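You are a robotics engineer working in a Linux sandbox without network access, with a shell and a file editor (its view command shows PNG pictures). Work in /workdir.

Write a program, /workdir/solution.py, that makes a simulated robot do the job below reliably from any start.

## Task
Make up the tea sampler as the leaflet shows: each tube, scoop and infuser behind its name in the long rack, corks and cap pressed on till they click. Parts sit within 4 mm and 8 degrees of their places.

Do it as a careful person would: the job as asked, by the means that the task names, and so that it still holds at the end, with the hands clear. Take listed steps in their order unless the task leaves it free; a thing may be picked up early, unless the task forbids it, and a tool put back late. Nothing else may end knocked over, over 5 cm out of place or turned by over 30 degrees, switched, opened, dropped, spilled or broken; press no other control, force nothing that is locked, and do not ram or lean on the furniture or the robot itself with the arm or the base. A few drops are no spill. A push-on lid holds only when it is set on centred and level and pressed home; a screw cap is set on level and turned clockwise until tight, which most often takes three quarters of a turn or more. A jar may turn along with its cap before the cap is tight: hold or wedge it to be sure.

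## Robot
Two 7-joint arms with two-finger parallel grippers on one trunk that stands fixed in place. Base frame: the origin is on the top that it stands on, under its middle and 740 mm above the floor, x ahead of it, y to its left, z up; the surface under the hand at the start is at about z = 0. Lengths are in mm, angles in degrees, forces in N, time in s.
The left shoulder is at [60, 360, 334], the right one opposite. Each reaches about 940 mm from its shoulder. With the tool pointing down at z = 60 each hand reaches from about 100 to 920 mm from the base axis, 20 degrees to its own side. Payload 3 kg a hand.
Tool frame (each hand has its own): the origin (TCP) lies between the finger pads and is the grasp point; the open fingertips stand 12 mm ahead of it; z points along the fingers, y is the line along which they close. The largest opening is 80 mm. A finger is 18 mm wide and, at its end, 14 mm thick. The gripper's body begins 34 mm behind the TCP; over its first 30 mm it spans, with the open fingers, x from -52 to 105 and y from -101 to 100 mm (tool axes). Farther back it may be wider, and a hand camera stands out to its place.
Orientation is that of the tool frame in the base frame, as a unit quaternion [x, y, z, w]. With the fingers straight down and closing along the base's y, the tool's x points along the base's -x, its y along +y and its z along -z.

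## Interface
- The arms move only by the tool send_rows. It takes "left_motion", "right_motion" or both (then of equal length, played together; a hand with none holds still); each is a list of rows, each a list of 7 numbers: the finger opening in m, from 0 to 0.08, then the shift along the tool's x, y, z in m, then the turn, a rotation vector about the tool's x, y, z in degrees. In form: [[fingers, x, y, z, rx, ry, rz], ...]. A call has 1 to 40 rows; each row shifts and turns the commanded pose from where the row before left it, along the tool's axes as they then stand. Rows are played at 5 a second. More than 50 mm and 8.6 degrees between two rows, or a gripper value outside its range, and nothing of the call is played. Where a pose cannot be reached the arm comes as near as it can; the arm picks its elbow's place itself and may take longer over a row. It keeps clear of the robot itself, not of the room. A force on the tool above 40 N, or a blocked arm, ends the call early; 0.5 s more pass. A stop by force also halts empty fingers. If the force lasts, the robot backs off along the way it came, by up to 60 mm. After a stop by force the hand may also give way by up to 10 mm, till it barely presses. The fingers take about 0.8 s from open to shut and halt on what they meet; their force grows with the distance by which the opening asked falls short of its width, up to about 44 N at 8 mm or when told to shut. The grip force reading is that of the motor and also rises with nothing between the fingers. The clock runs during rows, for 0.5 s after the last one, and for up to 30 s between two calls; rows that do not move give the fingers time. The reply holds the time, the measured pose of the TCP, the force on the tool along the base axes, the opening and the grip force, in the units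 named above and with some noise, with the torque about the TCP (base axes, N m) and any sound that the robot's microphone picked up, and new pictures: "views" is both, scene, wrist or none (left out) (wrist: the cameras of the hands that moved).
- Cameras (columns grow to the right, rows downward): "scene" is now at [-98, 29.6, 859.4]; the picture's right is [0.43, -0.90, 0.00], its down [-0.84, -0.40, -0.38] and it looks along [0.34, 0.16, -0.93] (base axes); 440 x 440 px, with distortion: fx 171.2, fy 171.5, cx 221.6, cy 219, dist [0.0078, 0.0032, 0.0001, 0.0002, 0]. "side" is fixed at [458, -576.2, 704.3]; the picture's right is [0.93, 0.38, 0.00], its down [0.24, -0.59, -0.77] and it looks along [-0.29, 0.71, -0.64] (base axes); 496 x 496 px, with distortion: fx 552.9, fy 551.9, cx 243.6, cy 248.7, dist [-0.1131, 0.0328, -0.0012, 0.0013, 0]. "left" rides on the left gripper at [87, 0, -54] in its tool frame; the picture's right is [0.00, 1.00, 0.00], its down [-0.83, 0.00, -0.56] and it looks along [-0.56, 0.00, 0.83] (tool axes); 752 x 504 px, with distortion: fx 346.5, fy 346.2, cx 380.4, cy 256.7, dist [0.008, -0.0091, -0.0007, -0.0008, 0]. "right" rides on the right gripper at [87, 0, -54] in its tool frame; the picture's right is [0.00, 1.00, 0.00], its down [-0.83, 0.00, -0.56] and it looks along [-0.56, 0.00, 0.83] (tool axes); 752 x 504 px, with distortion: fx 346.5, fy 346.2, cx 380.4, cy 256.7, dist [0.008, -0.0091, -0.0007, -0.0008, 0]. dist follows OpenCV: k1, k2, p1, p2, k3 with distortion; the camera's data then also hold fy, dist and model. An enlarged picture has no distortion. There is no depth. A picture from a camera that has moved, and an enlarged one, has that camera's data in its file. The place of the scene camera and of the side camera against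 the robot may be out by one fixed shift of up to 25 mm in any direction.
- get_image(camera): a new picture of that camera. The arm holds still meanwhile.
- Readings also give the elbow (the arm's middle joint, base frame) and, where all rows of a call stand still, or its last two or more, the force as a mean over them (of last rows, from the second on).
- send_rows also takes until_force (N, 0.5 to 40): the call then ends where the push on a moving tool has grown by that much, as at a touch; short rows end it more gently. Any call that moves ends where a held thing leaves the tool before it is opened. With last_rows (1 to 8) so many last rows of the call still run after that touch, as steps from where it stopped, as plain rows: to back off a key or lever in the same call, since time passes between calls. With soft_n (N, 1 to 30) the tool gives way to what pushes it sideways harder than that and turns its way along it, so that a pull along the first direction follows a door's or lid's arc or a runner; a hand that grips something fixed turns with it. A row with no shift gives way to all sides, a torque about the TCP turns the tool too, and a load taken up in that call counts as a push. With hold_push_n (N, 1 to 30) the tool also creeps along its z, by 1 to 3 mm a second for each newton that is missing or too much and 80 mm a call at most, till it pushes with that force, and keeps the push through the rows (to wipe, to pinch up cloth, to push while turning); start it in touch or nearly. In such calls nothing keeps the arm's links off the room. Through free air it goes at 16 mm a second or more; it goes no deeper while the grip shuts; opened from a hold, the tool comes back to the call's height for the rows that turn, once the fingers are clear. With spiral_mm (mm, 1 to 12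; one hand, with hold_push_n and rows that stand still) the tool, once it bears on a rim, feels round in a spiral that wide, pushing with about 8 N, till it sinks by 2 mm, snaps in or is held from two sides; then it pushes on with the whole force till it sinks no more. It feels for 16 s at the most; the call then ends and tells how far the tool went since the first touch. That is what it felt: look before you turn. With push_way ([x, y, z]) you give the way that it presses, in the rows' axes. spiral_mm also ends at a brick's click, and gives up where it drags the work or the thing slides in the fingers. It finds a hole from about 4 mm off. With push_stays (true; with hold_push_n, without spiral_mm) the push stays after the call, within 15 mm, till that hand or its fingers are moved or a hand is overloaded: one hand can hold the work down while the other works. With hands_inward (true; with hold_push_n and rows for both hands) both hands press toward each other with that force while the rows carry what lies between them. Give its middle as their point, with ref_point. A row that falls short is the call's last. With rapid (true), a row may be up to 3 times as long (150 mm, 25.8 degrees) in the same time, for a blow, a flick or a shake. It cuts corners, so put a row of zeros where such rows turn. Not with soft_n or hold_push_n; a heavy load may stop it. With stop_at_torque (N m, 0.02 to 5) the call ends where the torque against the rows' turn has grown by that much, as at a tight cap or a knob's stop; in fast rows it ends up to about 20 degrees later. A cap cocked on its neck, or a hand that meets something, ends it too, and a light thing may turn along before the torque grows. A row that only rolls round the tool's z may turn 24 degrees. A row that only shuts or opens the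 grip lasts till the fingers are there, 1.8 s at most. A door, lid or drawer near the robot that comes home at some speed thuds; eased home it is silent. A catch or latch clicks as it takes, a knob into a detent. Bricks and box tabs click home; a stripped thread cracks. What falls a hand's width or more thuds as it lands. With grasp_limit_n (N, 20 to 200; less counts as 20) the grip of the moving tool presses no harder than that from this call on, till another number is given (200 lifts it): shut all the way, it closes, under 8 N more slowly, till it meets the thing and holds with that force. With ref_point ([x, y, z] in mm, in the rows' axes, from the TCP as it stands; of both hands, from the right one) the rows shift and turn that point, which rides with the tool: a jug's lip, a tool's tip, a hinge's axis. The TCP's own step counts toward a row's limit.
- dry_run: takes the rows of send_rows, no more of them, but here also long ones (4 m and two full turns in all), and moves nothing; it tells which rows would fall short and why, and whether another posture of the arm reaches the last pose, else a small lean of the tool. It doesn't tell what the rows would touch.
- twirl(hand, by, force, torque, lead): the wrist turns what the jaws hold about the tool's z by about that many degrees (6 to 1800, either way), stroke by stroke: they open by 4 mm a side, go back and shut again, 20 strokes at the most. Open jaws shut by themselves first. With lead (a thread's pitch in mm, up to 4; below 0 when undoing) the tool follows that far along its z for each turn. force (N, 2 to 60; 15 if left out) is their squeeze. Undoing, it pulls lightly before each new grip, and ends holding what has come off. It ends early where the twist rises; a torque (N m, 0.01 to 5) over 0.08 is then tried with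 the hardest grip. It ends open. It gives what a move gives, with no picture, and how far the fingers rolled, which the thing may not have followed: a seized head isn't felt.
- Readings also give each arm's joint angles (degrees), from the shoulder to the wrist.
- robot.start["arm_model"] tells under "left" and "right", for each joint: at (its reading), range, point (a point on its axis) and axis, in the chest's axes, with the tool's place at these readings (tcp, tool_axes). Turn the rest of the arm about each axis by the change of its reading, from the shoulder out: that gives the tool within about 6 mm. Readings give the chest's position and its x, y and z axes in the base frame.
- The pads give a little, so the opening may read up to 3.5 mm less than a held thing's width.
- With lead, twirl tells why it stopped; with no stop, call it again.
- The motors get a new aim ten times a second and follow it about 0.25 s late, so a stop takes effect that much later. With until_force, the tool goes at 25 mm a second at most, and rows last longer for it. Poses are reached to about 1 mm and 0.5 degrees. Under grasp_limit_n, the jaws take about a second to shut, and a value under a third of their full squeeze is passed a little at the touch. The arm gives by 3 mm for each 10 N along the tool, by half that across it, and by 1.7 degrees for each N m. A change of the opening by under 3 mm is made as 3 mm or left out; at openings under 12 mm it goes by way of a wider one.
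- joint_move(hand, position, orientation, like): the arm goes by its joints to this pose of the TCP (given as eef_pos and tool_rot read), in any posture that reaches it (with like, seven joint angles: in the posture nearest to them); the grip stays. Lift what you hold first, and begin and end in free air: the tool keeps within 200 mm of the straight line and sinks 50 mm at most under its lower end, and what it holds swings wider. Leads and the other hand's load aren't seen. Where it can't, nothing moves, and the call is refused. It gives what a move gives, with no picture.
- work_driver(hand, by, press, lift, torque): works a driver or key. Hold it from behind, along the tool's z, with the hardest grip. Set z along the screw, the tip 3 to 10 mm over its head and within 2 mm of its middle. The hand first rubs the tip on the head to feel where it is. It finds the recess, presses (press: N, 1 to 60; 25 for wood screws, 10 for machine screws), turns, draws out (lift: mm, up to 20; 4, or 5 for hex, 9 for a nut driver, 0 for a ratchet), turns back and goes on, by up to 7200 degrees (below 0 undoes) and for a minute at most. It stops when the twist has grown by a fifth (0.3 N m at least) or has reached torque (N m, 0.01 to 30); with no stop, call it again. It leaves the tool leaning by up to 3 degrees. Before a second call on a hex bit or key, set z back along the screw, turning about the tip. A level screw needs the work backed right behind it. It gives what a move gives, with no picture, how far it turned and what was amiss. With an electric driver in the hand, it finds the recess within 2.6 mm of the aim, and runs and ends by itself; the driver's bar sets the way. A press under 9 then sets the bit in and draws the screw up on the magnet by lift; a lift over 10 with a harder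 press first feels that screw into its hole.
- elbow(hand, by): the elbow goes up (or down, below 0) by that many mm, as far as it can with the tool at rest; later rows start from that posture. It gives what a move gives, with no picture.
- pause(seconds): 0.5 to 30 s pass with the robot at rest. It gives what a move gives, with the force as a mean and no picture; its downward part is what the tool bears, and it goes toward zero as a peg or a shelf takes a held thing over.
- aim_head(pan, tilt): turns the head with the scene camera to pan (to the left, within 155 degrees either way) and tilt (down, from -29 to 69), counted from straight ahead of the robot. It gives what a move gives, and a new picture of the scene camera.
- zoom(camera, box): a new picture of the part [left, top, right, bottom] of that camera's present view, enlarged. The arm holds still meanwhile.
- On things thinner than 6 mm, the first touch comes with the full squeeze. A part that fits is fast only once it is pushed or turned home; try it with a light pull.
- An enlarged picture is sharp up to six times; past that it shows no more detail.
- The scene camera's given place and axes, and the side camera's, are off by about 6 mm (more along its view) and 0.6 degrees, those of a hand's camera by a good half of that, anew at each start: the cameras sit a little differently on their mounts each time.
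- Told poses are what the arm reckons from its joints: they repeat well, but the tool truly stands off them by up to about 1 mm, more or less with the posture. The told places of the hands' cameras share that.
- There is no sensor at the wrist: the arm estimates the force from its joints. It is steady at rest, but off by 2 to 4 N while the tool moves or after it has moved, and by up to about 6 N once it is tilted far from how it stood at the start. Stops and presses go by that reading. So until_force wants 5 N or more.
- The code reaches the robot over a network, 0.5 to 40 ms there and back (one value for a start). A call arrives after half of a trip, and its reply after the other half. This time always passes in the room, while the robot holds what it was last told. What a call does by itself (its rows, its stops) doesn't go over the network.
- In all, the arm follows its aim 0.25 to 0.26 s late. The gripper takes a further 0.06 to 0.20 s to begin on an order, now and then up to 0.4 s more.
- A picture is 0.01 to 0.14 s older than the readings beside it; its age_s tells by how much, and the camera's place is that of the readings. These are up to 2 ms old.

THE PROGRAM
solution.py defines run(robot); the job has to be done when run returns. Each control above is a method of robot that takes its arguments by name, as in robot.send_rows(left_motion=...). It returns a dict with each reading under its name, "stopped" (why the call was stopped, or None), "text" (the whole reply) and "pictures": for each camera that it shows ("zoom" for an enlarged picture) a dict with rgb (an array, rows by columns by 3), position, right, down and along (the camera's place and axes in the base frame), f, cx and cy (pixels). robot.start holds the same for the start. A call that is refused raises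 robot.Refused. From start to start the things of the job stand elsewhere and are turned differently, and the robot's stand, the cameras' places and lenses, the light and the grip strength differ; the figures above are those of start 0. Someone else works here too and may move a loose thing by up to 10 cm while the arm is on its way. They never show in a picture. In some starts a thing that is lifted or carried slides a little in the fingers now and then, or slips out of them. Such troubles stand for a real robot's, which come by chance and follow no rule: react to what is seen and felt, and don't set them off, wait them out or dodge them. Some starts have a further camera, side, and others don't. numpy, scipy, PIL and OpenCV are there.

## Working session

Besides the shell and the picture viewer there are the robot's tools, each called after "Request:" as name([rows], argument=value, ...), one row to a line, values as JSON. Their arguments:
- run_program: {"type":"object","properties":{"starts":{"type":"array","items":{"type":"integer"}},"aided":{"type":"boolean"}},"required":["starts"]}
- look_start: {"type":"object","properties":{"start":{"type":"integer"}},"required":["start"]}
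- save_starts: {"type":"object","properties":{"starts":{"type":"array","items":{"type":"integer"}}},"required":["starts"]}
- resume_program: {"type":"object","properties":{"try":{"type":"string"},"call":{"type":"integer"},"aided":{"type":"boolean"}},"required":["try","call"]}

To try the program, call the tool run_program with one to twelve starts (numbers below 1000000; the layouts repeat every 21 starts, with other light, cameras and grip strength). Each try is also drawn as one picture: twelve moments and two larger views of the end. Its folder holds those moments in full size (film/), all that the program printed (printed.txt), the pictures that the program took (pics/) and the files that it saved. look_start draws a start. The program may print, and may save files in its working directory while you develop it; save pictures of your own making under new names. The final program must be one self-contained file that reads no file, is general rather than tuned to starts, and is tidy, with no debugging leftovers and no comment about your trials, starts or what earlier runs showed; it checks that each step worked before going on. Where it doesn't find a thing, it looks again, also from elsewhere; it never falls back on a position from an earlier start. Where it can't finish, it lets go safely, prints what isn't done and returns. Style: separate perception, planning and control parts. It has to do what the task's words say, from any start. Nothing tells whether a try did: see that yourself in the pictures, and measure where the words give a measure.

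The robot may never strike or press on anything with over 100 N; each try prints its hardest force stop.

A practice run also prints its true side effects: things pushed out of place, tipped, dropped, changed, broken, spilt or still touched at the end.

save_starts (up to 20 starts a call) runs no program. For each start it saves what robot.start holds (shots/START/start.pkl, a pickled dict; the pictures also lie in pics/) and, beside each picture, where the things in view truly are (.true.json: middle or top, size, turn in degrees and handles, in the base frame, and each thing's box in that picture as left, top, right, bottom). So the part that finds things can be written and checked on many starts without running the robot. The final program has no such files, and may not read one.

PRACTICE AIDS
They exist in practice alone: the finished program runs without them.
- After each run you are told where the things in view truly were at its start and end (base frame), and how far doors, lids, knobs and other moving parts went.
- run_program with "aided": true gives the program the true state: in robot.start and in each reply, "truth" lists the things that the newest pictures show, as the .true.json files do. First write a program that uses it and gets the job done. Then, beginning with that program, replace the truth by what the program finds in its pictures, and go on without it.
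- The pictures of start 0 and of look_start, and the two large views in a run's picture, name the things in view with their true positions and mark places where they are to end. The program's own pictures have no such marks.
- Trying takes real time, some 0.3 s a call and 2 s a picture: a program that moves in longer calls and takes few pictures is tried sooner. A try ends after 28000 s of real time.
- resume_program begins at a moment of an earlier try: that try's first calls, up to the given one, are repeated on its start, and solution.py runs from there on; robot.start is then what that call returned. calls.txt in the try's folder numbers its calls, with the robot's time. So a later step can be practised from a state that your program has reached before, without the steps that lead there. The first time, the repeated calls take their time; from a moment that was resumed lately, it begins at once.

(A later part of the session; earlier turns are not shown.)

```bash
cd /workdir; cat dev/src/45_plan.py dev/src/50_rig.py
```

```text
# ======================================================================== planning: carrying a part

PARK = np.array([0.0, -45, 0, 80, 0, 70, 0])  # upright, out of the other arm's way
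TRAVEL_HEIGHT = 150.0  # of the lowest point of a hand and its load
LOOK_HEIGHTS = (50.0, 28.0, 10.0)  # from how far over its goal a hand may take its last look
LEANS = (0, 15, -15, 30, -30, 10, -10, 20, -20, 25, -25, 5, -5, 35, -35, 40, -40, 45, -45, 50, -50, 55, -55, 60, -60)
RIGHTING_LEANS = (60, 75, 90, -75, 50, 70, 80, 45, 55, 65, 85, 40, -70, -80, -90, 100, -100, 110, -110)
FLIPPING_LEANS, SHORT_OF_LEVEL = (135, -160, 130, -155), 22.0  # a stopper on its head is laid down; it falls the last bit
TIP_HOLDS = ((0, 0), (4, 3), (8, -3), (8, 3), (4, 9))  # mm back and up: in a tight spot the very fingertips take a stopper
WAYS_UP = ((0, 0), (9, 0), (0, 50), (18, 0), (9, 90), (27, 0))  # tilt and shift away from the near shoulder
GOOD, WEAK = 0.5, 0.15  # a mark that needs no bettering, and that of a last resort
STAND_SHIFT = 38.0  # how far a stand may be drawn back from a stopper that it hems in


class Hold:
    """How a hand holds a part that it takes at `place`.

    The lean counts from the vertical or, if the hand is `righting` a toppled part by a quarter turn, from the part's axis.
    """

    def __init__(self, hand, kind, place, lean, righting=False, tip=(0, 0)):
        self.hand, self.kind, self.lean, self.righting, self.tip = hand, kind, lean, righting, tip
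        self.key = hand, lean, righting, tip
        self.width = 2 * kind.radius  # between the fingers as they shut
        self.slant = 4.5 if kind is KINDS["scoop"] else 0.0
        self.askew, self.flipping = place.tilt > 0 and not righting, place.tilt == 180 and righting
        self.opening = 2 * kind.radius + 11 + 8 * self.askew
        self.fingers = np.concatenate(finger_parts(self.opening))
        self.guards = np.concatenate([guard_balls(self.opening), guard_balls(2 * kind.radius)])
        self.up = tool_axes(0, lean)[2]
        self.grip = 0.6 * kind.height if self.askew else kind.grip - 12 - (finger_parts(0)[0] @ self.up).min()
        upward = self.axes(place, self.turns(place).flat[0])[2]
        lowest = (place.foot + self.grip * place.axes[:, 2])[2] + (self.fingers @ upward).min()
        self.shift = max(3.5 - lowest, 0) * upward  # of the TCP off the part's axis, to keep the fingers off the table
        self.shift += np.array([-tip[0] * np.sign(lean), 0, tip[1]]) @ tool_axes(0, lean)

    def turns(self, place):
        """The turns against the part with which the hand may stand at this place, in groups of near ones."""
        if place.lying and self.righting:
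            return np.array([[180.0 * (self.lean < 0)]])
        if self.kind is KINDS["scoop"]:
            return np.array([[turn] for turn in np.arange(-180, 180, 7.5) if self.firmness(turn) > 0])
        return np.arange(-180.0, 180, 15)[:, None] + [0, 3, -3, 6, -6]

    def firmness(self, turn):
        """A mark for the grip, which is weak on a stopper's very edge, or with a pad on the scoop's cut-away side."""
        if self.kind is KINDS["scoop"]:
            return np.interp(abs(np.cos(np.radians(turn))), [0.2, 0.4, 0.5], [0, WEAK, 1])
        return WEAK if self.tip is TIP_HOLDS[-1] else 1.0

    def axes(self, place, turn):
        tilt = place.tilt * self.righting + SHORT_OF_LEVEL * (self.flipping and place.lying)
        return replace(place, tilt=tilt).axes @ tool_axes(turn, self.lean)

    def tcp(self, place, axes):
        return place.foot + self.grip * place.axes[:, 2] + axes @ self.shift

    def pose(self, place, turn):
        axes = self.axes(place, turn)
        return self.tcp(place, axes), axes

    def fits(self, width):
        """Whether shut fingers this far apart have the part as they should."""
        slack = 8.0 if self.askew else 2.0
        return -slack - 3 < width - 2 * self.kind.radius < slack

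    def skew(self, turn):
        """How far the part's foot stands off along the tool's y: a pad on its cut-away side holds the scoop aslant."""
        return self.slant * np.sin(np.radians(turn)) ** 3

    def slid(self, width):
        """The hold that the fingers have at this width: as the scoop slides down, they close in on its cut-away side."""
        loss = self.width - width
        if not self.slant or loss < 0.8:
            return self
        hold = copy.copy(self)
        hold.grip, hold.slant = self.grip + np.interp(loss, [1, 4, 9], [9, 18, 28]), 14.5
        return hold

    def body(self, tcp, axes):
        """The held part as a block, with the tool at this pose."""
        middle = (self.kind.height / 2 - self.grip) * self.up - self.shift
        return Block(tcp + axes @ middle, (3, 3, self.kind.height / 2 - self.kind.radius + 5),
                     axes @ tool_axes(0, self.lean).T, self.kind.radius - 2)

    def load(self):
        kind = self.kind
        centres = (np.linspace(kind.radius, kind.height - kind.radius, 4) - self.grip)[:, None] * self.up - self.shift
        return Load(np.c_[centres, np.full(4, kind.radius)], self.up, 20.0 if kind is TUBE else 180.0)


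@dataclass
class Stance:
    """How a hand stands at a place, and the posture over it where its travel ends."""
    turn: float
    hover: np.ndarray
    look: float  # from this height it takes its last look and comes straight down
    sight: float  # how much that look shows
    mark: float


@dataclass
class Carry:
    """One hand's way to take a part to `target`."""
    hold: Hold
    target: Place
    pick: Stance
    put: Stance
    merit: float

    @property
    def mark(self):
        return min(self.pick.mark, self.put.mark)


class Planner:
    """Plans how one part gets from where it is to another place, the arms being at `joints`."""

    def __init__(self, scene, part, joints):
        self.scene, self.part, self.joints = scene, part, joints
        self.solids, self.screens = scene.solids(part), scene.screens(part)
        self.known = {}

    def room(self, hold, tcp, axes):
        """For each of these poses 1 if the hand has ample room there, 0 or less if it has none."""
        near = [block for block in self.solids + ROBOT_BLOCKS if block.distance(tcp[0] + 40 * UP) < 160]
        fingers, body = (points @ axes.swapaxes(1, 2) + tcp[:, None] for points in (hold.fingers, HAND_BODY))
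        close = [block for block in near if block.distance(tcp[0]) < 80] + [TOP]
        balls = hold.guards[:, :3] @ axes.swapaxes(1, 2) + tcp[:, None]
        marks = [np.ones(len(tcp)), (least_distance(fingers, close) - 1.5) / 3.5,
                 np.interp(least_distance(body, near + [TOP, self.scene.ground]), [-15, -2, 3, 7], [-4, 0, 0.1, 1]),
                 *(((zone.distance(balls) - hold.guards[:, 3]).min(1) + 1) / 9 for zone in ZONES[hold.hand])]
        marks += [(norm(turn_of(axes @ its_axes.T)) + norm((tcp - its_tcp)[:, :2]) - 10) / 30
                  for hand, its_tcp, its_axes in self.scene.barred if hand == hold.hand]
        return np.min(marks, 0)

    def sight(self, hold, place, tcp, axes, loaded, look):
        """How much the camera sees, from `look` mm higher, of what the hand is making for."""
        kind, screens = self.part.kind, self.screens
        eye = tcp + look * UP + axes @ CAMERA_PLACE
        if loaded and not place.hole:
            return 1.0
        if loaded:
            host = self.scene.at(place.hole) if kind.plug else None
            screens = self.scene.screens(host or self.part) + [hold.body(tcp + look * UP, axes)]
            kind, place = (host.kind, host.place) if host else (None, place)
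        if kind is TUBE and norm((eye - place.foot)[:2]) < 35:
            return 0.0
        outline = (kind.outline((eye - place.foot) @ place.axes) if kind
                   else Outline.circle(place.depth * UP, HOLES[place.hole][1]))
        if not outline.lighter.any():
            return 0.0
        points = outline.placed(place.foot, place.axes).points[::2]
        local = (points - eye) @ axes @ CAMERA_AXES
        screens = [block for block in screens if block.distance((eye + points[0]) / 2) < 150]
        return np.mean((np.abs(local[:, :2]) < [1.0, 0.66] * local[:, 2:]).all(1) & in_sight(eye, points, screens + [TOP]))

    def stances(self, hold, place, loaded):
        """The usable stances at this place, for taking the part or, if `loaded`, for bringing it."""
        key = hold.key, place, loaded
            self.known[key] = [stance for turns in hold.turns(place) for stance in self.stances_near(hold, place, loaded, turns)]

    def stances_near(self, hold, place, loaded, turns):
        """The stances with the roomiest of these turns."""
        all_axes = np.array([hold.axes(place, turn) for turn in turns])
        tcps = hold.tcp(place, all_axes)
        rooms = self.room(hold, tcps[:1], all_axes[:1])
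        if rooms[0] < -3 or not len(postures(hold.hand, tcps[0], all_axes[0])):
            return []
        if rooms[0] < 1:
            rooms = self.room(hold, tcps, all_axes)
        turn, tcp, axes, room = (values[rooms.argmax()] for values in (turns, tcps, all_axes, rooms))
        space = Space(hold.hand, PARK, self.solids)
        low = postures(hold.hand, tcp, axes) if room > 0 else []
        comfort = space.comfort(low[None], hand_too=False) if len(low) else np.zeros(0)
        low = [low[i] for i in np.argsort(-comfort)[:24] if comfort[i] > 0]
        if not low:
            return []
        looks = np.array(LOOK_HEIGHTS) + place.depth if loaded else np.array(LOOK_HEIGHTS[:1])
        for look in looks:
            sight = self.sight(hold, place, tcp, axes, loaded, look)
            if sight > 0.4:
                break
        near = follow(hold.hand, low, tcp + look * UP, axes, step=40.0)
        marks = np.minimum(space.comfort(np.concatenate([[low], near]), hand_too=False), min(room, 0.2 + 0.8 * sight, hold.firmness(turn)))
        found = []
        for top, top_axes, leeway in self.ways_up(hold, tcp + look * UP, axes):
            path = follow(hold.hand, near[-1], top, top_axes, step=40.0)
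            risen = np.minimum(space.comfort(path, hand_too=False), np.minimum(marks, leeway))
            found += [Stance(turn, hover, look, sight, mark) for hover, mark in zip(path[-1], risen) if mark > 0]
            if risen.max() >= min(marks.max(), GOOD):
                break
        return found

    def ways_up(self, hold, tcp, axes):
        """Hover poses over this pose, each with a mark for the way there: straight up, or off the near shoulder."""
        balls = hold.load().balls
        away = off_shoulder(tcp - WRIST_TO_TCP * axes[:, 2])
        for tilt, shift in WAYS_UP:
            if tilt > hold.load().tilt:
                continue
            turn = tilt * np.cross(UP, away)
            upward = (turn_by(turn) @ axes)[2]
            lowest = tcp[2] + min((np.r_[HAND_BODY, hold.fingers] @ upward).min(), (balls[:, :3] @ upward - balls[:, 3]).min())
            shares = np.array([0.15, 0.3, 0.5, 0.75, 1.0])
            tcps = tcp + shares[:, None] * (max(TRAVEL_HEIGHT - lowest, 0) * UP + shift * away)
            all_axes = turn_by(shares[:, None] * turn) @ axes
            leeway = 1.0
            if tilt or shift:
                carried = least_distance(balls[:, :3] @ all_axes.swapaxes(1, 2) + tcps[:, None], self.solids + ROBOT_BLOCKS)
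                leeway = min(self.room(hold, tcps, all_axes).min(), (carried.min() - hold.kind.radius - 3) / 5, 0.6)
            if leeway > 0:
                yield tcps[-1], all_axes[-1], leeway

    def carry(self, hold, origin, target, floor):
        """The best carry with this hold and a mark over `floor`, or None."""
        ends = {(origin, False): [], (target, True): []}
        for end in sorted(ends, key=lambda end: (hold.key, *end) not in self.known):
            ends[end] = [stance for stance in self.stances(hold, *end) if stance.mark > floor]
            if not ends[end]:
                return None
        picks, puts = ends.values()
        (mark_a, turn_a, hover_a), (mark_b, turn_b, hover_b) = (
            [np.array([getattr(stance, name) for stance in stances]) for name in ("mark", "turn", "hover")]
            for stances in (picks, puts))
        merit = (np.minimum(np.minimum(mark_a[:, None], mark_b), 0.7) + 0.1 * (mark_a[:, None] + mark_b)
                 - joint_distance(hover_a[:, None], hover_b) / 1500 - abs(hold.lean) / 300 - hold.tip[0] / 60
                 - joint_distance(hover_a, self.joints[hold.hand])[:, None] / 2000)
        if self.part.name == "scoop" or hold.askew:
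            twist = np.abs(turn_a[:, None] - turn_b)
            merit = np.where(twist > 3, -np.inf, merit - twist / 30)
        a, b = np.unravel_index(merit.argmax(), merit.shape)
        return Carry(hold, target, picks[a], puts[b], merit[a, b]) if np.isfinite(merit[a, b]) else None

    def direct(self, origin, target, floor=0.0):
        """The best carry by either hand with a mark over `floor`, or None."""
        best, turn = None, origin.tilt - target.tilt
        for holds in self.holds(origin, turn > 0, not target.hole) if turn < 180 else []:
            if max(best.mark if best else 0, floor) >= min(GOOD, holds[0].firmness(0)):
                break
            for carry in filter(None, (self.carry(hold, origin, target, floor) for hold in holds)):
                if not best or carry.merit > best.merit:
                    best = carry
        return best

    def holds(self, place, righting, tips_too):
        """Pairs of holds, one for each hand, the plainest first."""
        for tip in TIP_HOLDS if tips_too and self.part.kind.plug and not place.tilt else TIP_HOLDS[:1]:
            for lean in (RIGHTING_LEANS if place.lying else FLIPPING_LEANS) if righting else LEANS:
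                yield [Hold(hand, self.part.kind, place, lean, righting, tip) for hand in HANDS]

    def ease(self):
        """The mark, up to GOOD, of the best way to take the part where it is."""
        best = 0.0
        for holds in self.holds(self.part.place, False, True):
            if best >= min(GOOD, holds[0].firmness(0)):
                break
            best = max([best] + [stance.mark for hold in holds for stance in self.stances(hold, self.part.place, False)])
        return min(best, GOOD)

    def regrip(self, bearing):
        """The hold and stance in which the jaws close on the part most nearly along this bearing, or None."""
        place = self.part.place
        options = [(hold, stance) for holds in itertools.islice(self.holds(place, False, False), 5)
                   for hold in holds for stance in self.stances(hold, place, False)]
        return max(options, default=None, key=lambda pair: min(pair[1].mark, GOOD) - abs(pair[0].lean) / 200
                   + abs(np.sin(np.radians(place.yaw + pair[1].turn - bearing))))

    def stopovers(self, target):
        """Places where the part can be set down to be taken anew, those that both hands reach best first."""
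        scene, part = self.scene, self.part
        if part.kind is TUBE:
            places = [scene.seat(hole) for hole in TEAS if hole != target.hole and not scene.at(hole)]
            return sorted(places, key=lambda place: abs(place.foot[1]))[:4]
        if part.kind.plug:
            spots = free_spots(scene, self.solids)[:3]
            if part.place.tilt:
                return [on_table(part.kind, spot, 90, yaw) for spot in spots for yaw in (0, 90, 180, 270)]
            return [Place(spot) for spot in spots]
        return [replace(part.place, yaw=part.place.yaw + turn) for turn in range(30, 360, 30)]

    def plan(self, target):
        """The carry that takes the part to the target or, if that is much easier, to a stopover; or None."""
        best = self.direct(self.part.place, target)
        to_beat = best.mark + 0.15 if best else 0.0
        for stopover in self.stopovers(target):
            if to_beat >= GOOD:
                break
            second = self.direct(stopover, target, to_beat)
            first = second and self.direct(self.part.place, stopover, to_beat)
            if first:
                best, to_beat = first, min(first.mark, second.mark) + 0.1
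        if self.part.place.tilt == 180:
            for spot in free_spots(self.scene, self.solids)[:3]:
                best = best or self.direct(self.part.place, on_table(self.part.kind, spot, 180))
        return best


def free_spots(scene, solids):
    """Spots on the bare table before the robot, well apart, those with most room around them first."""
    grid = grid_of(np.array([[180.0, -260], [480, 260]]), 10.0)
    spots = np.concatenate([grid, np.full(grid.shape[:2] + (1,), 30.0)], -1)
    room = np.min([block.distance(spots) for block in solids if block is not TOP] + [scene.ground.distance(spots) + 15], 0)
    score = np.where(room > 40, np.minimum(room, 110) - np.abs(grid[..., 1]) / 10, 0)
    return [at_height(grid[cell], 0) for cell in peaks(score, grid, 0, 50)]


def candidates(scene, name, hole):
    """The parts of this name that may go to the hole; of corks first the one that leaves all with short ways."""
    parts = [part for part in scene.named(name) if not (part.kind.plug and part.place.hole)]
    if len(parts) < 2:
        return parts
    holes = [tea for tea in TEAS if not scene.at(tea, stopper=True)]
    cost = np.array([[norm(part.middle - scene.seat(other).foot) ** 2 for other in holes] for part in parts])
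    allotted = {parts[i]: holes[j] for i, j in zip(*linear_sum_assignment(cost))}
    return sorted(parts, key=lambda part: (allotted.get(part) != hole, norm(part.middle - scene.seat(hole).foot)))


def early_carry(scene, stopper, joints):
    """The carry that brings a stopper into the open, if the filled rack would make it harder to take; else None."""
    filled = copy.copy(scene)
    filled.parts = [Part(part.name, scene.seat(part.name)) if part.kind is TUBE or (stopper.name == "cap" and not part.kind.plug)
                    else part for part in scene.parts]
    late = Planner(filled, stopper, joints).ease()
    if late >= GOOD:
        return None
    planner, best = Planner(scene, stopper, joints), None
    for place in planner.stopovers(None):
        best = planner.direct(stopper.place, place, 0.05 + (best.mark if best else late)) or best
    return best


def clearing_drag(scene, stopper, joints):
    """The tool by which to draw its stand back from a stopper that it hems in, and the carry that does so; else None."""
    ease = Planner(scene, stopper, joints).ease()
    for tool in scene.named("scoop") + scene.named("infuser") if ease < WEAK else []:
        if tool.place.hole or scene.stand_of(tool) in scene.drawn:
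            continue
        after = copy.deepcopy(scene)
        twin = after.parts[scene.parts.index(tool)]
        stand = after.stands[scene.stand_of(tool)]
        after.draw_stand(twin, STAND_SHIFT * stand.axes[:, 0])
        edge = skin((stand.half[0] - STAND_SHIFT, stand.half[0]), (-stand.half[1], stand.half[1]), (8, 9), 8) @ stand.axes.T
        others = [block for block in after.solids(twin)[1:] if block is not stand] + [scene.ground]
        if least_distance(edge + stand.centre, others) > 3:
            planner = Planner(after, after.parts[scene.parts.index(stopper)], joints)
            carry = planner.ease() > ease + 0.1 and Planner(scene, tool, joints).direct(tool.place, twin.place)
            if carry:
                return tool, carry
    return None


# ======================================================================== control

OUT_OF_REACH = "out of reach"


class Setback(Exception):
    """A step did not work out; the job looks again and tries anew."""


class Rethink(Setback):
    """A plan turned out not to fit, with nothing disturbed; the job plans anew."""


class Rig:
    """The robot's controls in terms of poses in the base frame, with its latest readings."""

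    def __init__(self, robot):
        self.robot, self.reading = robot, robot.start
        self.aim = {hand: self.pose(hand) for hand in HANDS}  # the commanded pose, from which rows go on
        self.opening = {hand: min(self.width(hand), 80.0) for hand in HANDS}
        self.mount = {hand: np.zeros(6) for hand in HANDS}
        self.fault = None  # why the last rows did not get to their end
        self.clicked = False  # set when a click is heard

    def pose(self, hand):
        return (np.array(self.reading[f"{hand}_eef_pos"], float),
                Rotation.from_quat(self.reading[f"{hand}_tool_rot"]).as_matrix())

    def joints(self, hand):
        return np.array(self.reading[f"{hand}_joint angles"], float)

    def force(self, hand):
        return np.array(self.reading.get(f"{hand}_mean force", self.reading[f"{hand}_ft_force"]), float)

    def width(self, hand):
        return self.reading[f"{hand}_width"]

    def rows(self, hand, position, axes, step, most=40):
        """The rows of a straight move from the commanded pose."""
        start, start_axes = self.aim[hand]
        turn = turn_of(start_axes.T @ axes)
        count = min(int(max(norm(position - start) / step, norm(turn) / 7)) + 1, most)
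        shifts = [(position - start) @ start_axes @ turn_by(turn * i / count) / 1000 for i in range(count)]
        return [[self.opening[hand] / 1000, *(np.r_[shift, turn] / count).tolist()] for shift in shifts]

    def reaches(self, hand, position, axes):
        """Whether the robot would make this straight move in full."""
        return "fall short" not in self.robot.dry_run(**{f"{hand}_motion": self.rows(hand, position, axes, 10.0)})["text"]

    def line(self, hand, position=None, axes=None, opening=None, step=40.0, rest=0, **options):
        """Moves the TCP straight to a pose, `step` mm a row, and rests for some rows. False if it didn't get there."""
        start, start_axes = self.aim[hand]
        position, axes = start if position is None else position, start_axes if axes is None else axes
        if opening is not None:
            self.opening[hand] = opening
        motion = self.rows(hand, position, axes, step, 40 - rest) + [[self.opening[hand] / 1000] + [0.0] * 6] * rest
        self.reading = self.robot.send_rows(**{f"{hand}_motion": motion}, **options)
        self.clicked |= any(sound in str(self.reading.get("heard")) for sound in ("snap", "click"))
        self.fault = self.reading["stopped"] or (OUT_OF_REACH if OUT_OF_REACH in self.reading["text"] else None)
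        if not self.fault:
            self.aim[hand] = position, axes
        elif "row's line" in self.fault:
            share = (self.pose(hand)[0] - start) @ (position - start) / max(norm(position - start) ** 2, 1e-6)
            self.aim[hand] = start + share * (position - start), start_axes @ turn_by(share * turn_of(start_axes.T @ axes))
        else:
            self.aim[hand] = self.pose(hand)
        return not self.fault

    def look(self, hand, position=None, **options):
        """The hand camera's view, taken at rest after a straight move to `position`, if one is given."""
        if not self.line(hand, position, rest=1, views="wrist", **options):
            raise Setback(self.fault)
        return View(self.reading["pictures"][hand], self.pose(hand)[0], self.width(hand), self.mount[hand])

    def swing(self, hand, joints):
        """Goes to a posture, or the robot's nearest one, by a joint move. False if the robot refused it."""
        position, axes = tool_pose(hand, joints)
        try:
            self.reading = self.robot.joint_move(hand=hand, position=position.tolist(), like=joints.tolist(),
                                                 orientation=Rotation.from_matrix(axes).as_quat().tolist())
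        except self.robot.Refused:
            return False
        if self.reading["stopped"]:
            self.aim[hand] = self.pose(hand)
            raise Setback(self.reading["stopped"])
        self.aim[hand] = position, axes
        return True
```

```bash
cd /workdir; cat dev/src/60_skills.py
```

```text
TOUCH = 7.0  # N: a guarded move ends at this push
SEEN, GLIMPSED = 0.45, 0.35  # shares of an outline that tell where a thing is, and that it is there
MOST_LEAN = 16.0  # how far the top of a tool may lean over in its stand
# Where a hole is felt for, one after the other: along and across the jaws.
FEEL = sorted((np.array([1.7 * (i + j % 2 / 2), 1.6 * j]) for i in range(-7, 8) for j in range(-6, 7)),
              key=lambda offset: norm(offset * [1, 1.2]))[:100]


class Worker:
    """Moves the arms about the scene, and takes and sets parts."""

    def __init__(self, rig, scene):
        self.rig, self.scene = rig, scene
        self.rng = np.random.default_rng(0)
        self.held = None  # the part in a hand, how it is held, and the stance in which it was taken
        self.way_back = None  # for a hand that is down among the things: the hand, a clear height, and its hover

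    # ------------------------------------------------------------ travelling and looking

    def space(self, hand, load=None):
        return Space(hand, self.rig.joints(other_hand(hand)), self.scene.airspace(), load)

    def step_to(self, space, joints):
        """One leg of a route, by a joint move or else straight. True if it ends in about this posture."""
        rig, hand = self.rig, space.hand
        pose = tool_pose(hand, joints)
        if not rig.swing(hand, joints) and space.comfort(follow(hand, rig.joints(hand), *pose))[0] > 0 and rig.reaches(hand, *pose):
            self.move(hand, *pose, step=30.0)
        return np.abs(rig.joints(hand) - joints).max() < 20 and norm(rig.pose(hand)[0] - pose[0]) < 10

    def travel(self, hand, goals, load=None):
        """Goes to the first of these postures to which a way is found. False if there is none."""
        space = self.space(hand, load)
        for attempt, goal in enumerate((goals * 6)[:6]):
            path = space.route(self.rig.joints(hand), goal, self.rng, attempt >= 3, 25.0 - 2.5 * attempt)
            note("route", hand, path and len(path))
            if path and all(self.step_to(space, joints) for joints in path):
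                return True
        return False

    def park(self, hand):
        if np.abs(self.rig.joints(hand) - PARK).max() > 15 and not self.travel(hand, [PARK]):
            raise Setback(f"the {hand} arm finds no way back")

    def look_at(self, hand, target, distance, slant, yaw):
        """A list of the view of this target, empty if the hand gets to no such vantage."""
        self.park(other_hand(hand))
        goals = vantages(self.space(hand), self.rig.joints(hand), target, distance, slant, yaw)
        return [self.rig.look(hand, opening=80.0)] if self.travel(hand, goals) else []

    def sight_part(self, part, view, reach, screens):
        """How much of the part's outline shows near its place in this view. Corrects the place if that is enough."""
        place, support = locate([view], part.kind, part.place, screens, reach)
        note("see", part.name, (place.foot - part.place.foot).round(1), round(support, 2))
        if support > SEEN:
            part.place = replace(place, foot=at_height(place.foot, part.place.foot[2]))
        return support

    def sight_target(self, part, target, view, screens):
        """The target as this view shows it, and how much of its outline shows."""
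        scene, host = self.scene, self.scene.at(target.hole)
        if part.kind.plug:
            known = host.place.foot
            support = self.sight_part(host, view, 5.0, screens + scene.screens(host))
            way = view.position - known - BAND_HIGH * UP
            if abs(way[2]) < 0.3 * norm(way):  # a level view tells the bearing but not the range
                way = at_height(way, 0) / norm(way[:2])
                host.place = replace(host.place, foot=host.place.foot - (host.place.foot - known) @ way * way)
            return replace(target, foot=at_height(host.place.foot, target.foot[2])), support
        pose, support = locate_rack([view], scene, target.hole, screens + scene.screens(part))
        before = scene.seat(target.hole).foot
        if support > SEEN:
            scene.move_rack(pose)
        note("rack", (scene.seat(target.hole).foot - before).round(1), round(support, 2))
        return scene.seat(target.hole), support

    def views_of(self, target, distance, slant, yaws):
        """Views of the target, one after the other, each by the nearer hand or else by the other one."""
        near = HANDS[int(target[1] < 0)]
        for yaw in yaws:
            yield from self.look_at(near, target, distance, slant, yaw) or self.look_at(other_hand(near), target, distance, slant, yaw)

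    def is_gone(self, part):
        """Whether there are views of the part's place from elsewhere, and none of them shows it."""
        looked = False
        for view in self.views_of(part.middle, 280, 22, (0, 70, -70)):
            if self.sight_part(part, view, 6.0, self.scene.screens(part)) > GLIMPSED:
                return False
            looked = True
        return looked

    def sight_attitude(self, tool, place):
        """How a tool is tilted and turned against this place, as a rotation vector; zero if that doesn't show."""
        views = list(self.views_of(place.foot + 100 * UP, 200, 35, (place.yaw + 155, place.yaw + 205)))
        fit = views and attitude(views, tool.kind, place)
        note("attitude", fit and (fit.values.round(1), round(fit.support, 2)))
        return fit.values if fit and fit.support > SEEN else np.zeros(3)

    def check_attitude(self, tool):
        """Takes note of a flaw if a tool in the rack leans or faces amiss."""
        seat = self.scene.seat(tool.place.hole)
        turn = self.sight_attitude(tool, seat)
        if norm(turn) > 5.5:
            tool.place, tool.flaw = replace(seat, yaw=seat.yaw + turn[2]), "sits askew"

    # ------------------------------------------------------------ going down and up

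    def move(self, hand, position=None, axes=None, **options):
        if not self.rig.line(hand, position, axes, **options):
            raise Setback(self.rig.fault)

    def bar(self, hand, tcp, axes, setback):
        """Gives up a pose for good."""
        self.scene.barred.append((hand, tcp, axes))
        raise setback

    def check_reach(self, hand, tcp, axes):
        if not self.rig.reaches(hand, tcp, axes):
            self.bar(hand, tcp, axes, Rethink(OUT_OF_REACH))

    def hover(self, hold, stance, place, load=None):
        if not self.travel(hold.hand, [stance.hover], load):
            self.bar(hold.hand, *hold.pose(place, stance.turn), Rethink("no way there"))

    def draw_near(self, hand, stance, tcp, axes):
        """From the stance's hover to where the hand takes its last look over this pose."""
        self.check_reach(hand, tcp + stance.look * UP, axes)
        self.way_back = hand, tcp[2] + stance.look, stance.hover
        self.move(hand, tcp + stance.look * UP, axes, step=20.0)

    def lift(self):
        """Straight up to where the hand took its last look, edging away from the foot of an arm if the robot balks."""
        rig, (hand, height, _) = self.rig, self.way_back
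        for _ in range(3):
            tcp = rig.aim[hand][0]
            if rig.line(hand, at_height(tcp, max(tcp[2], height)), step=15.0):
                return
            if rig.fault != OUT_OF_REACH:
                raise Setback(rig.fault)
            rig.line(hand, rig.aim[hand][0] + 2.0 * off_shoulder(tcp))
        raise Setback(f"the {hand} hand can't be lifted")

    def return_to_hover(self):
        (hand, _, hover), self.way_back = self.way_back, None
        self.move(hand, *tool_pose(hand, hover), step=25.0)

    def rise(self):
        self.lift()
        self.return_to_hover()

    # ------------------------------------------------------------ taking

    def holding(self):
        return bool(self.held) and self.rig.width(self.held[1].hand) > 8

    def check_hold(self):
        if not self.holding():
            raise Setback("the part has slipped out")

    def check_lie(self, stopper, views, screens):
        """Takes note if a stopper stands or lies otherwise than was thought."""
        place, support = settle_stopper(views, stopper.kind, stopper.middle, screens, stopper.place)
        note("lie", round(support, 2), place.tilt, round(place.yaw))
        if support > 0.6 and not (place.tilt == stopper.place.tilt and place.points_like(stopper.place)):
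            stopper.place = place
            raise Rethink(f"the {stopper.name} lies otherwise")

    def approach(self, part, hold, stance):
        """Brings the open hand close over the part, and corrects the part's place by what the camera sees."""
        rig, hand, screens = self.rig, hold.hand, self.scene.screens(part)
        self.hover(hold, stance, part.place)
        views = [rig.look(hand, opening=hold.opening)]
        first = self.sight_part(part, views[0], 6.0, screens)
        self.draw_near(hand, stance, *hold.pose(part.place, stance.turn))
        views.append(rig.look(hand))
        last = self.sight_part(part, views[1], 3.5, screens)
        if stance.sight > 0.4:
            if part.kind.plug:
                self.check_lie(part, views, screens)
            if last < SEEN if part.kind.plug else max(first, last) < GLIMPSED:
                self.bar(hand, *hold.pose(part.place, stance.turn), Setback(f"the {part.name} is not where it was"))

    def grip(self, part, hold, stance):
        rig, hand = self.rig, hold.hand
        self.approach(part, hold, stance)
        tcp, axes = hold.pose(part.place, stance.turn)
        self.move(hand, tcp + 32 * UP, axes, step=12.0)
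        self.check_reach(hand, tcp, axes)
        if not rig.line(hand, tcp, step=5.0, until_force=TOUCH) and norm(rig.pose(hand)[0] - tcp) > 2.5:
            self.bar(hand, tcp, axes, Setback(f"something is in the way to the {part.name}"))
        self.move(hand, opening=0.0, rest=1)
        note("grip", rig.width(hand), (rig.pose(hand)[0] - tcp).round(1), rig.force(hand), rig.reading[f"{hand}_finger_force"])
        if not hold.fits(rig.width(hand)):
            self.move(hand, opening=hold.opening, rest=3)
            raise Setback(f"the fingers missed the {part.name}")

    def take(self, part, hold, stance):
        self.grip(part, hold, stance)
        self.held, hold.width = (part, hold, stance), self.rig.width(hold.hand)
        self.rise()
        self.check_hold()
        if hold.slid(self.rig.width(hold.hand)) is not hold:
            raise Setback(f"the {part.name} has slid in the fingers")

    def drag(self, tool, carry):
        """Draws a stand along the table by the tool that stands in it."""
        rig, hand = self.rig, carry.hold.hand
        self.park(other_hand(hand))
        shift = carry.target.foot - tool.place.foot
        self.grip(tool, carry.hold, carry.pick)
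        start = rig.aim[hand][0]
        rig.line(hand, start + shift, step=3.0, until_force=10.0)
        note("drag", (rig.pose(hand)[0] - start).round(1), rig.force(hand))
        shift *= np.clip(((rig.pose(hand)[0] - start) @ shift / norm(shift) - 2.0) / norm(shift), 0, 1)
        rig.line(hand, start + shift, step=3.0)  # back a little, till the tool stands upright
        self.scene.draw_stand(tool, shift)
        self.move(hand, opening=carry.hold.opening, rest=2)
        self.lift()
        self.sight_part(tool, rig.look(hand), 5.0, self.scene.screens(tool))
        self.return_to_hover()

    # ------------------------------------------------------------ setting

    def bring(self, part, hold, stance, target):
        """Carries the held part over the target and lines it up. Gives the target as it was seen."""
        rig, hand, supports = self.rig, hold.hand, []
        self.hover(hold, stance, target, hold.load())
        self.check_hold()
        for last in (False, True):
            tcp, axes = hold.pose(target, stance.turn)
            if last:
                self.draw_near(hand, stance, tcp, axes)
                self.check_reach(hand, tcp, axes)
            if target.hole and (last or norm(rig.pose(hand)[0] - tcp - stance.look * UP) > 20):
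                view = rig.look(hand)
                target, support = self.sight_target(part, target, view, [hold.body(view.tcp, view.tool_axes)])
                supports.append(support)
        self.check_hold()
        if supports and max(supports) < GLIMPSED and stance.sight > 0.6:
            self.bar(hand, tcp, axes, Setback(f"the place for the {part.name} is not where it was"))
        return target

    def feel_in(self, hand, depth, tcp, axes):
        """Lowers the held part till it is well under a rim `depth` over its goal, feeling about for the hole.

        Gives the spot where it went in, or None if a stopper meets another one there.
        """
        rig, touches = self.rig, []
        aside = np.array([np.cross(axes[:, 1], UP), axes[:, 1]])
        above = min(rig.pose(hand)[0][2] - tcp[2], depth + 28)
        for offset in FEEL:
            spot = tcp + offset @ aside
            self.move(hand, spot + above * UP, axes, step=12.0)
            rig.line(hand, spot + 0.5 * UP, step=3.0, until_force=TOUCH)
            self.check_hold()
            height = rig.pose(hand)[0][2] - tcp[2]
            note("feel", tuple(offset.round(1).tolist()), (rig.pose(hand)[0] - tcp).round(1), rig.force(hand))
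            rim = np.median(touches or [depth])  # higher than it should be if the part has slid in the fingers
            if not depth or height < max(0.6 * depth, rim - 0.6 * depth):
                return spot
            if height > depth + 11 and self.held[0].kind.plug:
                return None
            touches.append(height)
            above = max(height, rim, depth) + 6
            self.move(hand, spot + above * UP)
        raise Setback("the part doesn't go in")

    def press(self, hand, home, limit):
        """Pushes straight down towards the spot `home`, ever harder up to `limit` N, till a click is heard."""
        rig = self.rig
        aim = at_height(home, rig.pose(hand)[0][2] - 3)
        while not rig.clicked and aim[2] > home[2] - 30:
            aim = aim - 1.5 * UP
            free = rig.line(hand, aim, step=2.0, rest=1)
            off = rig.pose(hand)[0] - home
            note("press", round(home[2] - aim[2]), off.round(1), rig.force(hand), rig.reading.get("heard"))
            if not free or rig.force(hand)[2] > limit or off[2] < -6:
                break
            aim = aim - 0.7 * at_height(off, 0)  # the arm gives sideways too
        rig.line(hand, at_height(home, rig.pose(hand)[0][2]))

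    def press_from_above(self, hand, stopper):
        """Presses a stopper with the shut fingertips. Gives how high over its seat it stays."""
        tcp, axes = self.rig.aim[hand]
        tip = finger_parts(0)[0] * [1, 0, 1] @ axes.T
        home = stopper.place.foot + stopper.kind.height * UP - tip[tip[:, 2] < tip[:, 2].min() + 1].mean(0)
        self.move(hand, at_height(tcp, home[2] + 18), step=12.0)
        self.move(hand, home + 18 * UP, opening=0.0, rest=5)
        self.rig.line(hand, home, step=2.0, until_force=TOUCH)
        self.press(hand, home, 31.0)
        return self.rig.pose(hand)[0][2] - home[2]

    def press_home(self, stopper, hold, tcp):
        """Presses the stopper between the fingers into its seat and lets go of it. False if none is felt there."""
        self.press(hold.hand, tcp, 25.0)
        self.move(hold.hand, opening=hold.opening, rest=2)
        self.held = None
        proud = 0.0 if self.rig.clicked else self.press_from_above(hold.hand, stopper)
        note("proud", round(proud, 1), self.rig.clicked)
        stopper.flaw = None if self.rig.clicked else "sits askew" if proud > 2.0 else "has not been heard to click"
        return self.rig.clicked or proud > -5.0

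    def set_down(self, part, hold, stance, target):
        rig, hand = self.rig, hold.hand
        hold = hold.slid(rig.width(hand))
        target = self.bring(part, hold, stance, target)
        tcp, axes = hold.pose(target, stance.turn)
        rig.clicked, to_press = False, bool(part.kind.plug and target.hole)
        tcp = self.feel_in(hand, target.depth, tcp - hold.skew(stance.turn) * axes[:, 1], axes)
        if tcp is None:
            if to_press:  # one that slipped out has landed there
                self.scene.parts.append(Part(part.name, target, "sits askew"))
            raise Setback(f"the place for the {part.name} is taken")
        part.place = target
        if to_press:
            there = self.press_home(part, hold, tcp)
            self.lift()
        else:
            self.move(hand, opening=hold.opening, rest=2)
            self.held = None
            self.lift()
            there = self.sight_part(part, rig.look(hand), 5.0, self.scene.screens(part)) > SEEN
        self.return_to_hover()
        if not there and (to_press or self.is_gone(part)):
            self.lose(part)

    def lose(self, part):
        """A stopper is sought anew on the table; any other part is tried again where it should be."""
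        if part.kind.plug:
            self.scene.parts.remove(part)
        raise Setback(f"the {part.name} is not where it was put")

    def carry(self, part, carry):
        self.park(other_hand(carry.hold.hand))
        part.flaw = "may be out of true"
        self.take(part, carry.hold, carry.pick)
        self.set_down(part, carry.hold, carry.put, carry.target)
        if not part.kind.plug:
            part.flaw = None
        if part.name == "scoop" and part.place.hole:
            self.check_attitude(part)

    # ------------------------------------------------------------ setting straight

    def pinch(self, part, hold, stance, opening):
        """Shuts the fingers on a part that leans, which sets it straight along the jaws. False if one comes down on it."""
        rig, hand = self.rig, hold.hand
        self.park(other_hand(hand))
        tcp, axes = hold.pose(part.place, stance.turn)
        self.hover(hold, stance, part.place)
        self.move(hand, opening=opening)
        self.draw_near(hand, stance, tcp, axes)
        rig.line(hand, tcp + 3 * UP, step=4.0, until_force=TOUCH)
        rig.clicked = False
        if rig.pose(hand)[0][2] > tcp[2] + 9:
            return False
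        self.move(hand, opening=0.0, rest=1)
        note("regrip", rig.width(hand), (rig.pose(hand)[0] - tcp).round(1), rig.force(hand))
        return True

    def reseat(self, stopper, hold, stance):
        """Sets a stopper straight where it sits, and presses it home."""
        tcp, _ = hold.pose(stopper.place, stance.turn)
        gone = self.pinch(stopper, hold, stance, hold.opening) and not self.press_home(stopper, hold, tcp)
        self.rise()
        if gone:
            self.lose(stopper)

    def set_upright(self, tool, hold, stance):
        if self.pinch(tool, hold, stance, hold.opening + 2 * MOST_LEAN):
            self.move(hold.hand, opening=hold.opening, rest=3)
        self.rise()

    # ------------------------------------------------------------ after a setback

    def clear_hands(self):
        """The hand goes back up, and what it still holds goes back to where it came from."""
        if self.way_back:
            self.rise()
        if self.holding():
            part, hold, stance = self.held
            self.set_down(part, hold, stance, part.place)
        self.held = None

    def let_go(self):
        """Lowers what a hand still holds till it rests on something, opens the fingers and lifts the hand."""
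        if self.holding():
            rig, hand = self.rig, self.held[1].hand
            tcp = rig.pose(hand)[0]
            rig.line(hand, at_height(tcp, 15.0), step=6.0, until_force=TOUCH)
            rig.line(hand, opening=self.held[1].opening, rest=3)
            rig.line(hand, tcp, step=15.0)
        self.held = None

    def withdraw(self):
        """Empties the hands, come what may, and takes the arms out of the way."""
        with suppress(Setback):
            self.clear_hands()
        self.let_go()
        with suppress(Setback):
            self.clear_hands()
            for hand in HANDS:
                self.park(hand)
```

```bash
cd /workdir; cat dev/src/70_job.py dev/log.py dev/drop3.py
```

```text
# ======================================================================== the job

STEPS = ([(tea, tea) for tea in TEAS] + [("cork", tea) for tea in TEAS]
         + [("scoop", "scoop"), ("infuser", "infuser"), ("cap", "infuser")])  # which part goes to which hole
SURVEY = {"left": (600, 350, 100), "right": (-400, -180, 40)}  # where across the table each hand looks
SURVEY_ANGLES = ((6, 0), (28, 75), (28, -75), (25, 0))  # slant and yaw of the camera, survey after survey
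RACK_ANGLES = (((30, 90), (10, 0), (30, -90)), ((25, 45), (25, -45), (20, 135)), ((35, 0), (15, -90), (15, 90)))


class Job:
    def __init__(self, robot):
        self.rig, self.scene = Rig(robot), Scene()
        self.worker = Worker(self.rig, self.scene)

    def joints(self):
        return {hand: self.rig.joints(hand) for hand in HANDS}

    # ------------------------------------------------------------ finding things

    def survey(self, slant, yaw):
        """Each hand's views of the table."""
        return {hand: [view for y in places for view in self.worker.look_at(hand, np.array([285.0, y, 0]), 500, slant, yaw)]
                for hand, places in SURVEY.items()}

    def calibrate_hand(self, hand, wide, pose):
        """Finds how this hand's camera sits. Gives the rack's pose and the close views of it."""
        close = []
        for angles in RACK_ANGLES:
            close += [view for angle in angles for view in self.worker.look_at(hand, at_height(pose, RACK_TOP), 280, *angle)]
            fit = calibrate(close + wide[1:], pose)
            note("calibrated", fit.values[:9].round(2).tolist(), round(fit.support, 2))
            if fit.support > 0.6:
                self.rig.mount[hand] = fit.values[:6]
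                for view in wide:
                    view.set_mount(self.rig.mount[hand])
                return fit.values[6:9], close
        raise Setback(f"the {hand} camera gives no clear view of the rack")

    def find_everything(self):
        """Looks over the table, and again from elsewhere, till the rack and all parts are found."""
        scene, wide = self.scene, {hand: [] for hand in HANDS}
        for angles in SURVEY_ANGLES:
            wide = {hand: wide[hand] + more for hand, more in self.survey(*angles).items()}
            views = wide["left"] + wide["right"]
            if scene.rack is None:
                pose, close = find_rack(views), []
                if pose is None:
                    continue
                for hand in reversed(HANDS):
                    pose, own = self.calibrate_hand(hand, wide[hand], pose)
                    close += own
                scene.rack = right_way_round(close, pose)
            scene.ground = Ground(views)
            scene.leaflets = find_leaflets(scene.ground)
            read_stands(views, scene)
            read_stoppers(views, scene)
            note("parts", len(scene.parts))
            if not scene.missing():
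                return
        if set(scene.missing()) - {"cork", "cap"}:  # a stopper may still come to light when the stands are empty
            raise Setback("not found: " + ", ".join(["the rack"] if scene.rack is None else scene.missing()))

    def find_stoppers_again(self):
        """Looks over the table anew, as stoppers may have dropped or been moved."""
        views = []
        for angles in SURVEY_ANGLES:
            views += sum(self.survey(*angles).values(), [])
            read_stoppers(views, self.scene)
            note("again", len(self.scene.parts), [(p.middle.round().tolist(), p.place.tilt) for p in self.scene.parts if p.kind.plug and not p.place.hole])
            if not {"cork", "cap"} & set(self.scene.missing()):
                return

    # ------------------------------------------------------------ the steps

    def make_room(self):
        """Brings those stoppers into the open that the filled rack would hem in."""
        for stopper in [part for part in self.scene.parts if part.kind.plug]:
            carry = early_carry(self.scene, stopper, self.joints())
            if carry:
                note("EARLY", stopper.name, stopper.place.foot.round(), carry.hold.key, carry.pick.turn, round(carry.mark, 2), round(carry.pick.sight, 2))
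                self.worker.carry(stopper, carry)

    def filled(self, name, hole):
        part = self.scene.at(hole, stopper=bool(KINDS[name].plug))
        return part if part and part.name == name else None

    def straighten(self, tool):
        """Sets a tool upright if it leans in its stand, and takes note of how it faces."""
        for _ in range(3):
            about_x, about_y, about_z = self.worker.sight_attitude(tool, tool.place)
            tool.place = replace(tool.place, yaw=tool.place.yaw + about_z)
            bearing = np.degrees(np.arctan2(-about_x, about_y))
            regrip = np.hypot(about_x, about_y) > 2.5 and Planner(self.scene, tool, self.joints()).regrip(bearing)
            if not regrip:
                return
            note("UPRIGHT", round(bearing), regrip[0].key, regrip[1].turn, round(regrip[1].mark, 2))
            self.worker.set_upright(tool, *regrip)

    def choose(self, name, hole):
        """A part of this name and its next carry towards the hole. A stand that hems it in is first drawn back."""
        for part in candidates(self.scene, name, hole):
            if name in TOOLS and part.flaw and not part.place.hole:
                self.straighten(part)
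            drag = part.kind.plug and clearing_drag(self.scene, part, self.joints())
            if drag:
                note("DRAG", drag[0].name, drag[1].hold.key, drag[1].pick.turn, round(drag[1].mark, 2))
                self.worker.drag(*drag)
            carry = Planner(self.scene, part, self.joints()).plan(self.scene.seat(hole, name if part.kind.plug else None))
            if carry:
                return part, carry
        raise Setback(f"no {name} found that can be brought to its place")

    def make_fast(self, stopper):
        """Sets a stopper straight that has not clicked, with the jaws now this way and now that."""
        for turn in (45, -45, 0, 60, -60):
            regrip = stopper.flaw and Planner(self.scene, stopper, self.joints()).regrip(stopper.place.yaw + turn)
            if regrip:
                note("RESEAT", regrip[0].key, regrip[1].turn, round(regrip[1].mark, 2))
                self.worker.reseat(stopper, *regrip)
            if stopper.flaw != "sits askew":
                return

    def deliver(self, name, hole):
        """Brings a part of this name to the hole, by way of a stopover where that is needed."""
        for _ in range(5):
            part = self.filled(name, hole)
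            if part and part.kind.plug:
                return self.make_fast(part)
            if part and not part.flaw:
                return
            part, carry = self.choose(name, hole)
            note("CARRY", part.name, part.place.foot.round(), "to", carry.target.hole, carry.hold.key, carry.pick.turn, carry.put.turn, round(carry.mark, 2), round(carry.pick.sight, 2), round(carry.put.sight, 2))
            self.worker.carry(part, carry)
        if not self.filled(name, hole):
            raise Rethink(f"the {name} got no further than a stopover")

    def persist(self, action, *arguments):
        """Carries out an action. After a setback it clears the hands, looks again and tries anew, a few times."""
        patience, in_doubt = 6.0, False
        while True:
            try:
                self.worker.clear_hands()
                if in_doubt and self.scene.ground:
                    self.find_stoppers_again()
                in_doubt = False
                return action(*arguments)
            except Setback as setback:
                note("SETBACK", arguments, setback); print("SETBACK", *arguments, round(self.rig.reading["time_s"]), str(setback)[:50])
                in_doubt |= not isinstance(setback, Rethink)
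                patience -= 0.4 if isinstance(setback, Rethink) else 1.0
                if patience <= 0:
                    raise

    def run(self):
        for hand in HANDS:
            x, y, _ = self.rig.pose(hand)[0]
            self.rig.line(hand, np.array([min(x, 500), y, 380]))
        try:
            self.persist(self.find_everything)
            self.persist(self.make_room)
            for step in STEPS:
                self.persist(self.deliver, *step)
        except Setback as setback:
            print("Stopped:", setback)
        self.worker.withdraw()
        self.report()

    def report(self):
        left = [f"{name} to the {hole} hole" for name, hole in STEPS if not self.filled(name, hole)]
        left += [f"the {part.name} at the {part.place.hole} hole {part.flaw}" for part in self.scene.parts if part.flaw and part.place.hole]
        print("Not done: " + "; ".join(left) if left else "The tea sampler is made up.")


def run(robot):
    Job(robot).run()


# ---- development logging
import pickle as _pk, time as _tm, os as _os
class _Spy:
    def __init__(s, robot):
        s._r = robot; s.Refused = robot.Refused; s.start = robot.start; s.log = []
        s._keep('start', {}, robot.start)
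    def _keep(s, name, k, r):
        d = {a: b for a, b in r.items() if a != 'pictures'}
        d['pics'] = {c: {a: b for a, b in p.items() if a != 'rgb'} for c, p in r.get('pictures', {}).items()}
        s.log.append((name, k, d, getattr(s, 'tag', None)))
    def __getattr__(s, name):
        if name.startswith('_') or name == 'tag': raise AttributeError(name)
        f = getattr(s._r, name)
        def call(**k):
            try: r = f(**k)
            except s.Refused as e:
                note('REFUSED', name, e); s.log.append((name, k, {'refused': str(e), 'pics': {}}, None)); raise
            s._keep(name, k, r)
            if r.get('stopped') and 'as was asked' not in r['stopped']: note('STOPPED', name, r['stopped'][:120])
            if r.get('heard') and r['heard'] != 'snap': note('HEARD', r['heard'])
            if 'out of reach' in r['text'] or 'fall short' in r['text']: note('SHORT', [l[:200] for l in r['text'].split('\n') if 'short' in l])
            if name == 'joint_move' and np.abs(np.array(r[k['hand'] + '_joint angles']) - k['like']).max() > 15: note('POSTURE', np.round(k['like']), np.round(r[k['hand'] + '_joint angles']))
            return r
        return call
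_notes = []; _spy = []
def note(*a):
    _notes.append('%d %s' % (len(_spy[0].log) - 1, ' '.join(str(x) for x in a))); open('notes.txt', 'a').write(_notes[-1] + '\n')
_run = run
def run(robot):
    np.set_printoptions(suppress=True, linewidth=200); spy = _Spy(robot); _spy[:] = [spy]; t = _tm.time(); c = _tm.process_time()
    try: _run(spy)
    finally:
        _pk.dump(spy.log, open('log.pkl', 'wb')); note('real', round(_tm.time() - t), 'cpu', round(_tm.process_time() - c))


STEPS = STEPS[-3:]
Job.make_room = lambda self: None
_grip, _st = Worker.grip, {}
def _grip2(self, part, hold, stance):
    _grip(self, part, hold, stance); g, h = self.rig, hold.hand
    if part.name not in TOOLS or part.place.hole: return
    n = _st[part.name] = _st.get(part.name, 0) + 1
    rng = _st.setdefault('rng', np.random.default_rng(int(abs(g.robot.start['pictures']['left']['f']) * 1000)))
    tcp, axes = g.aim[h]
    if n == 1:
        a = rng.uniform(0, 360); R = turn_by(turn_z(a) @ [0, 8.0, 0]); piv = part.place.foot + 10 * UP
        g.line(h, piv + R @ (tcp - piv), R @ axes, step=4); g.line(h, opening=hold.opening + 12, rest=3); note('LEANED', part.name, round(a)); raise Setback('test lean')
    if n == 2 and part.name == 'scoop':
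        s = rng.uniform(10, 27); w = g.width(h)
        g.line(h, opening=hold.opening, rest=3); g.line(h, tcp + s * UP); g.line(h, opening=0.0, rest=2); note('SLID', round(s), w, g.width(h))
        self.held, hold.width = (part, hold, stance), w
        self.way_back = h, self.way_back[1] + s, self.way_back[2]
        self.rise(); note('width', g.width(h)); self.check_hold(); raise Setback('test slide')
Worker.grip = _grip2
```

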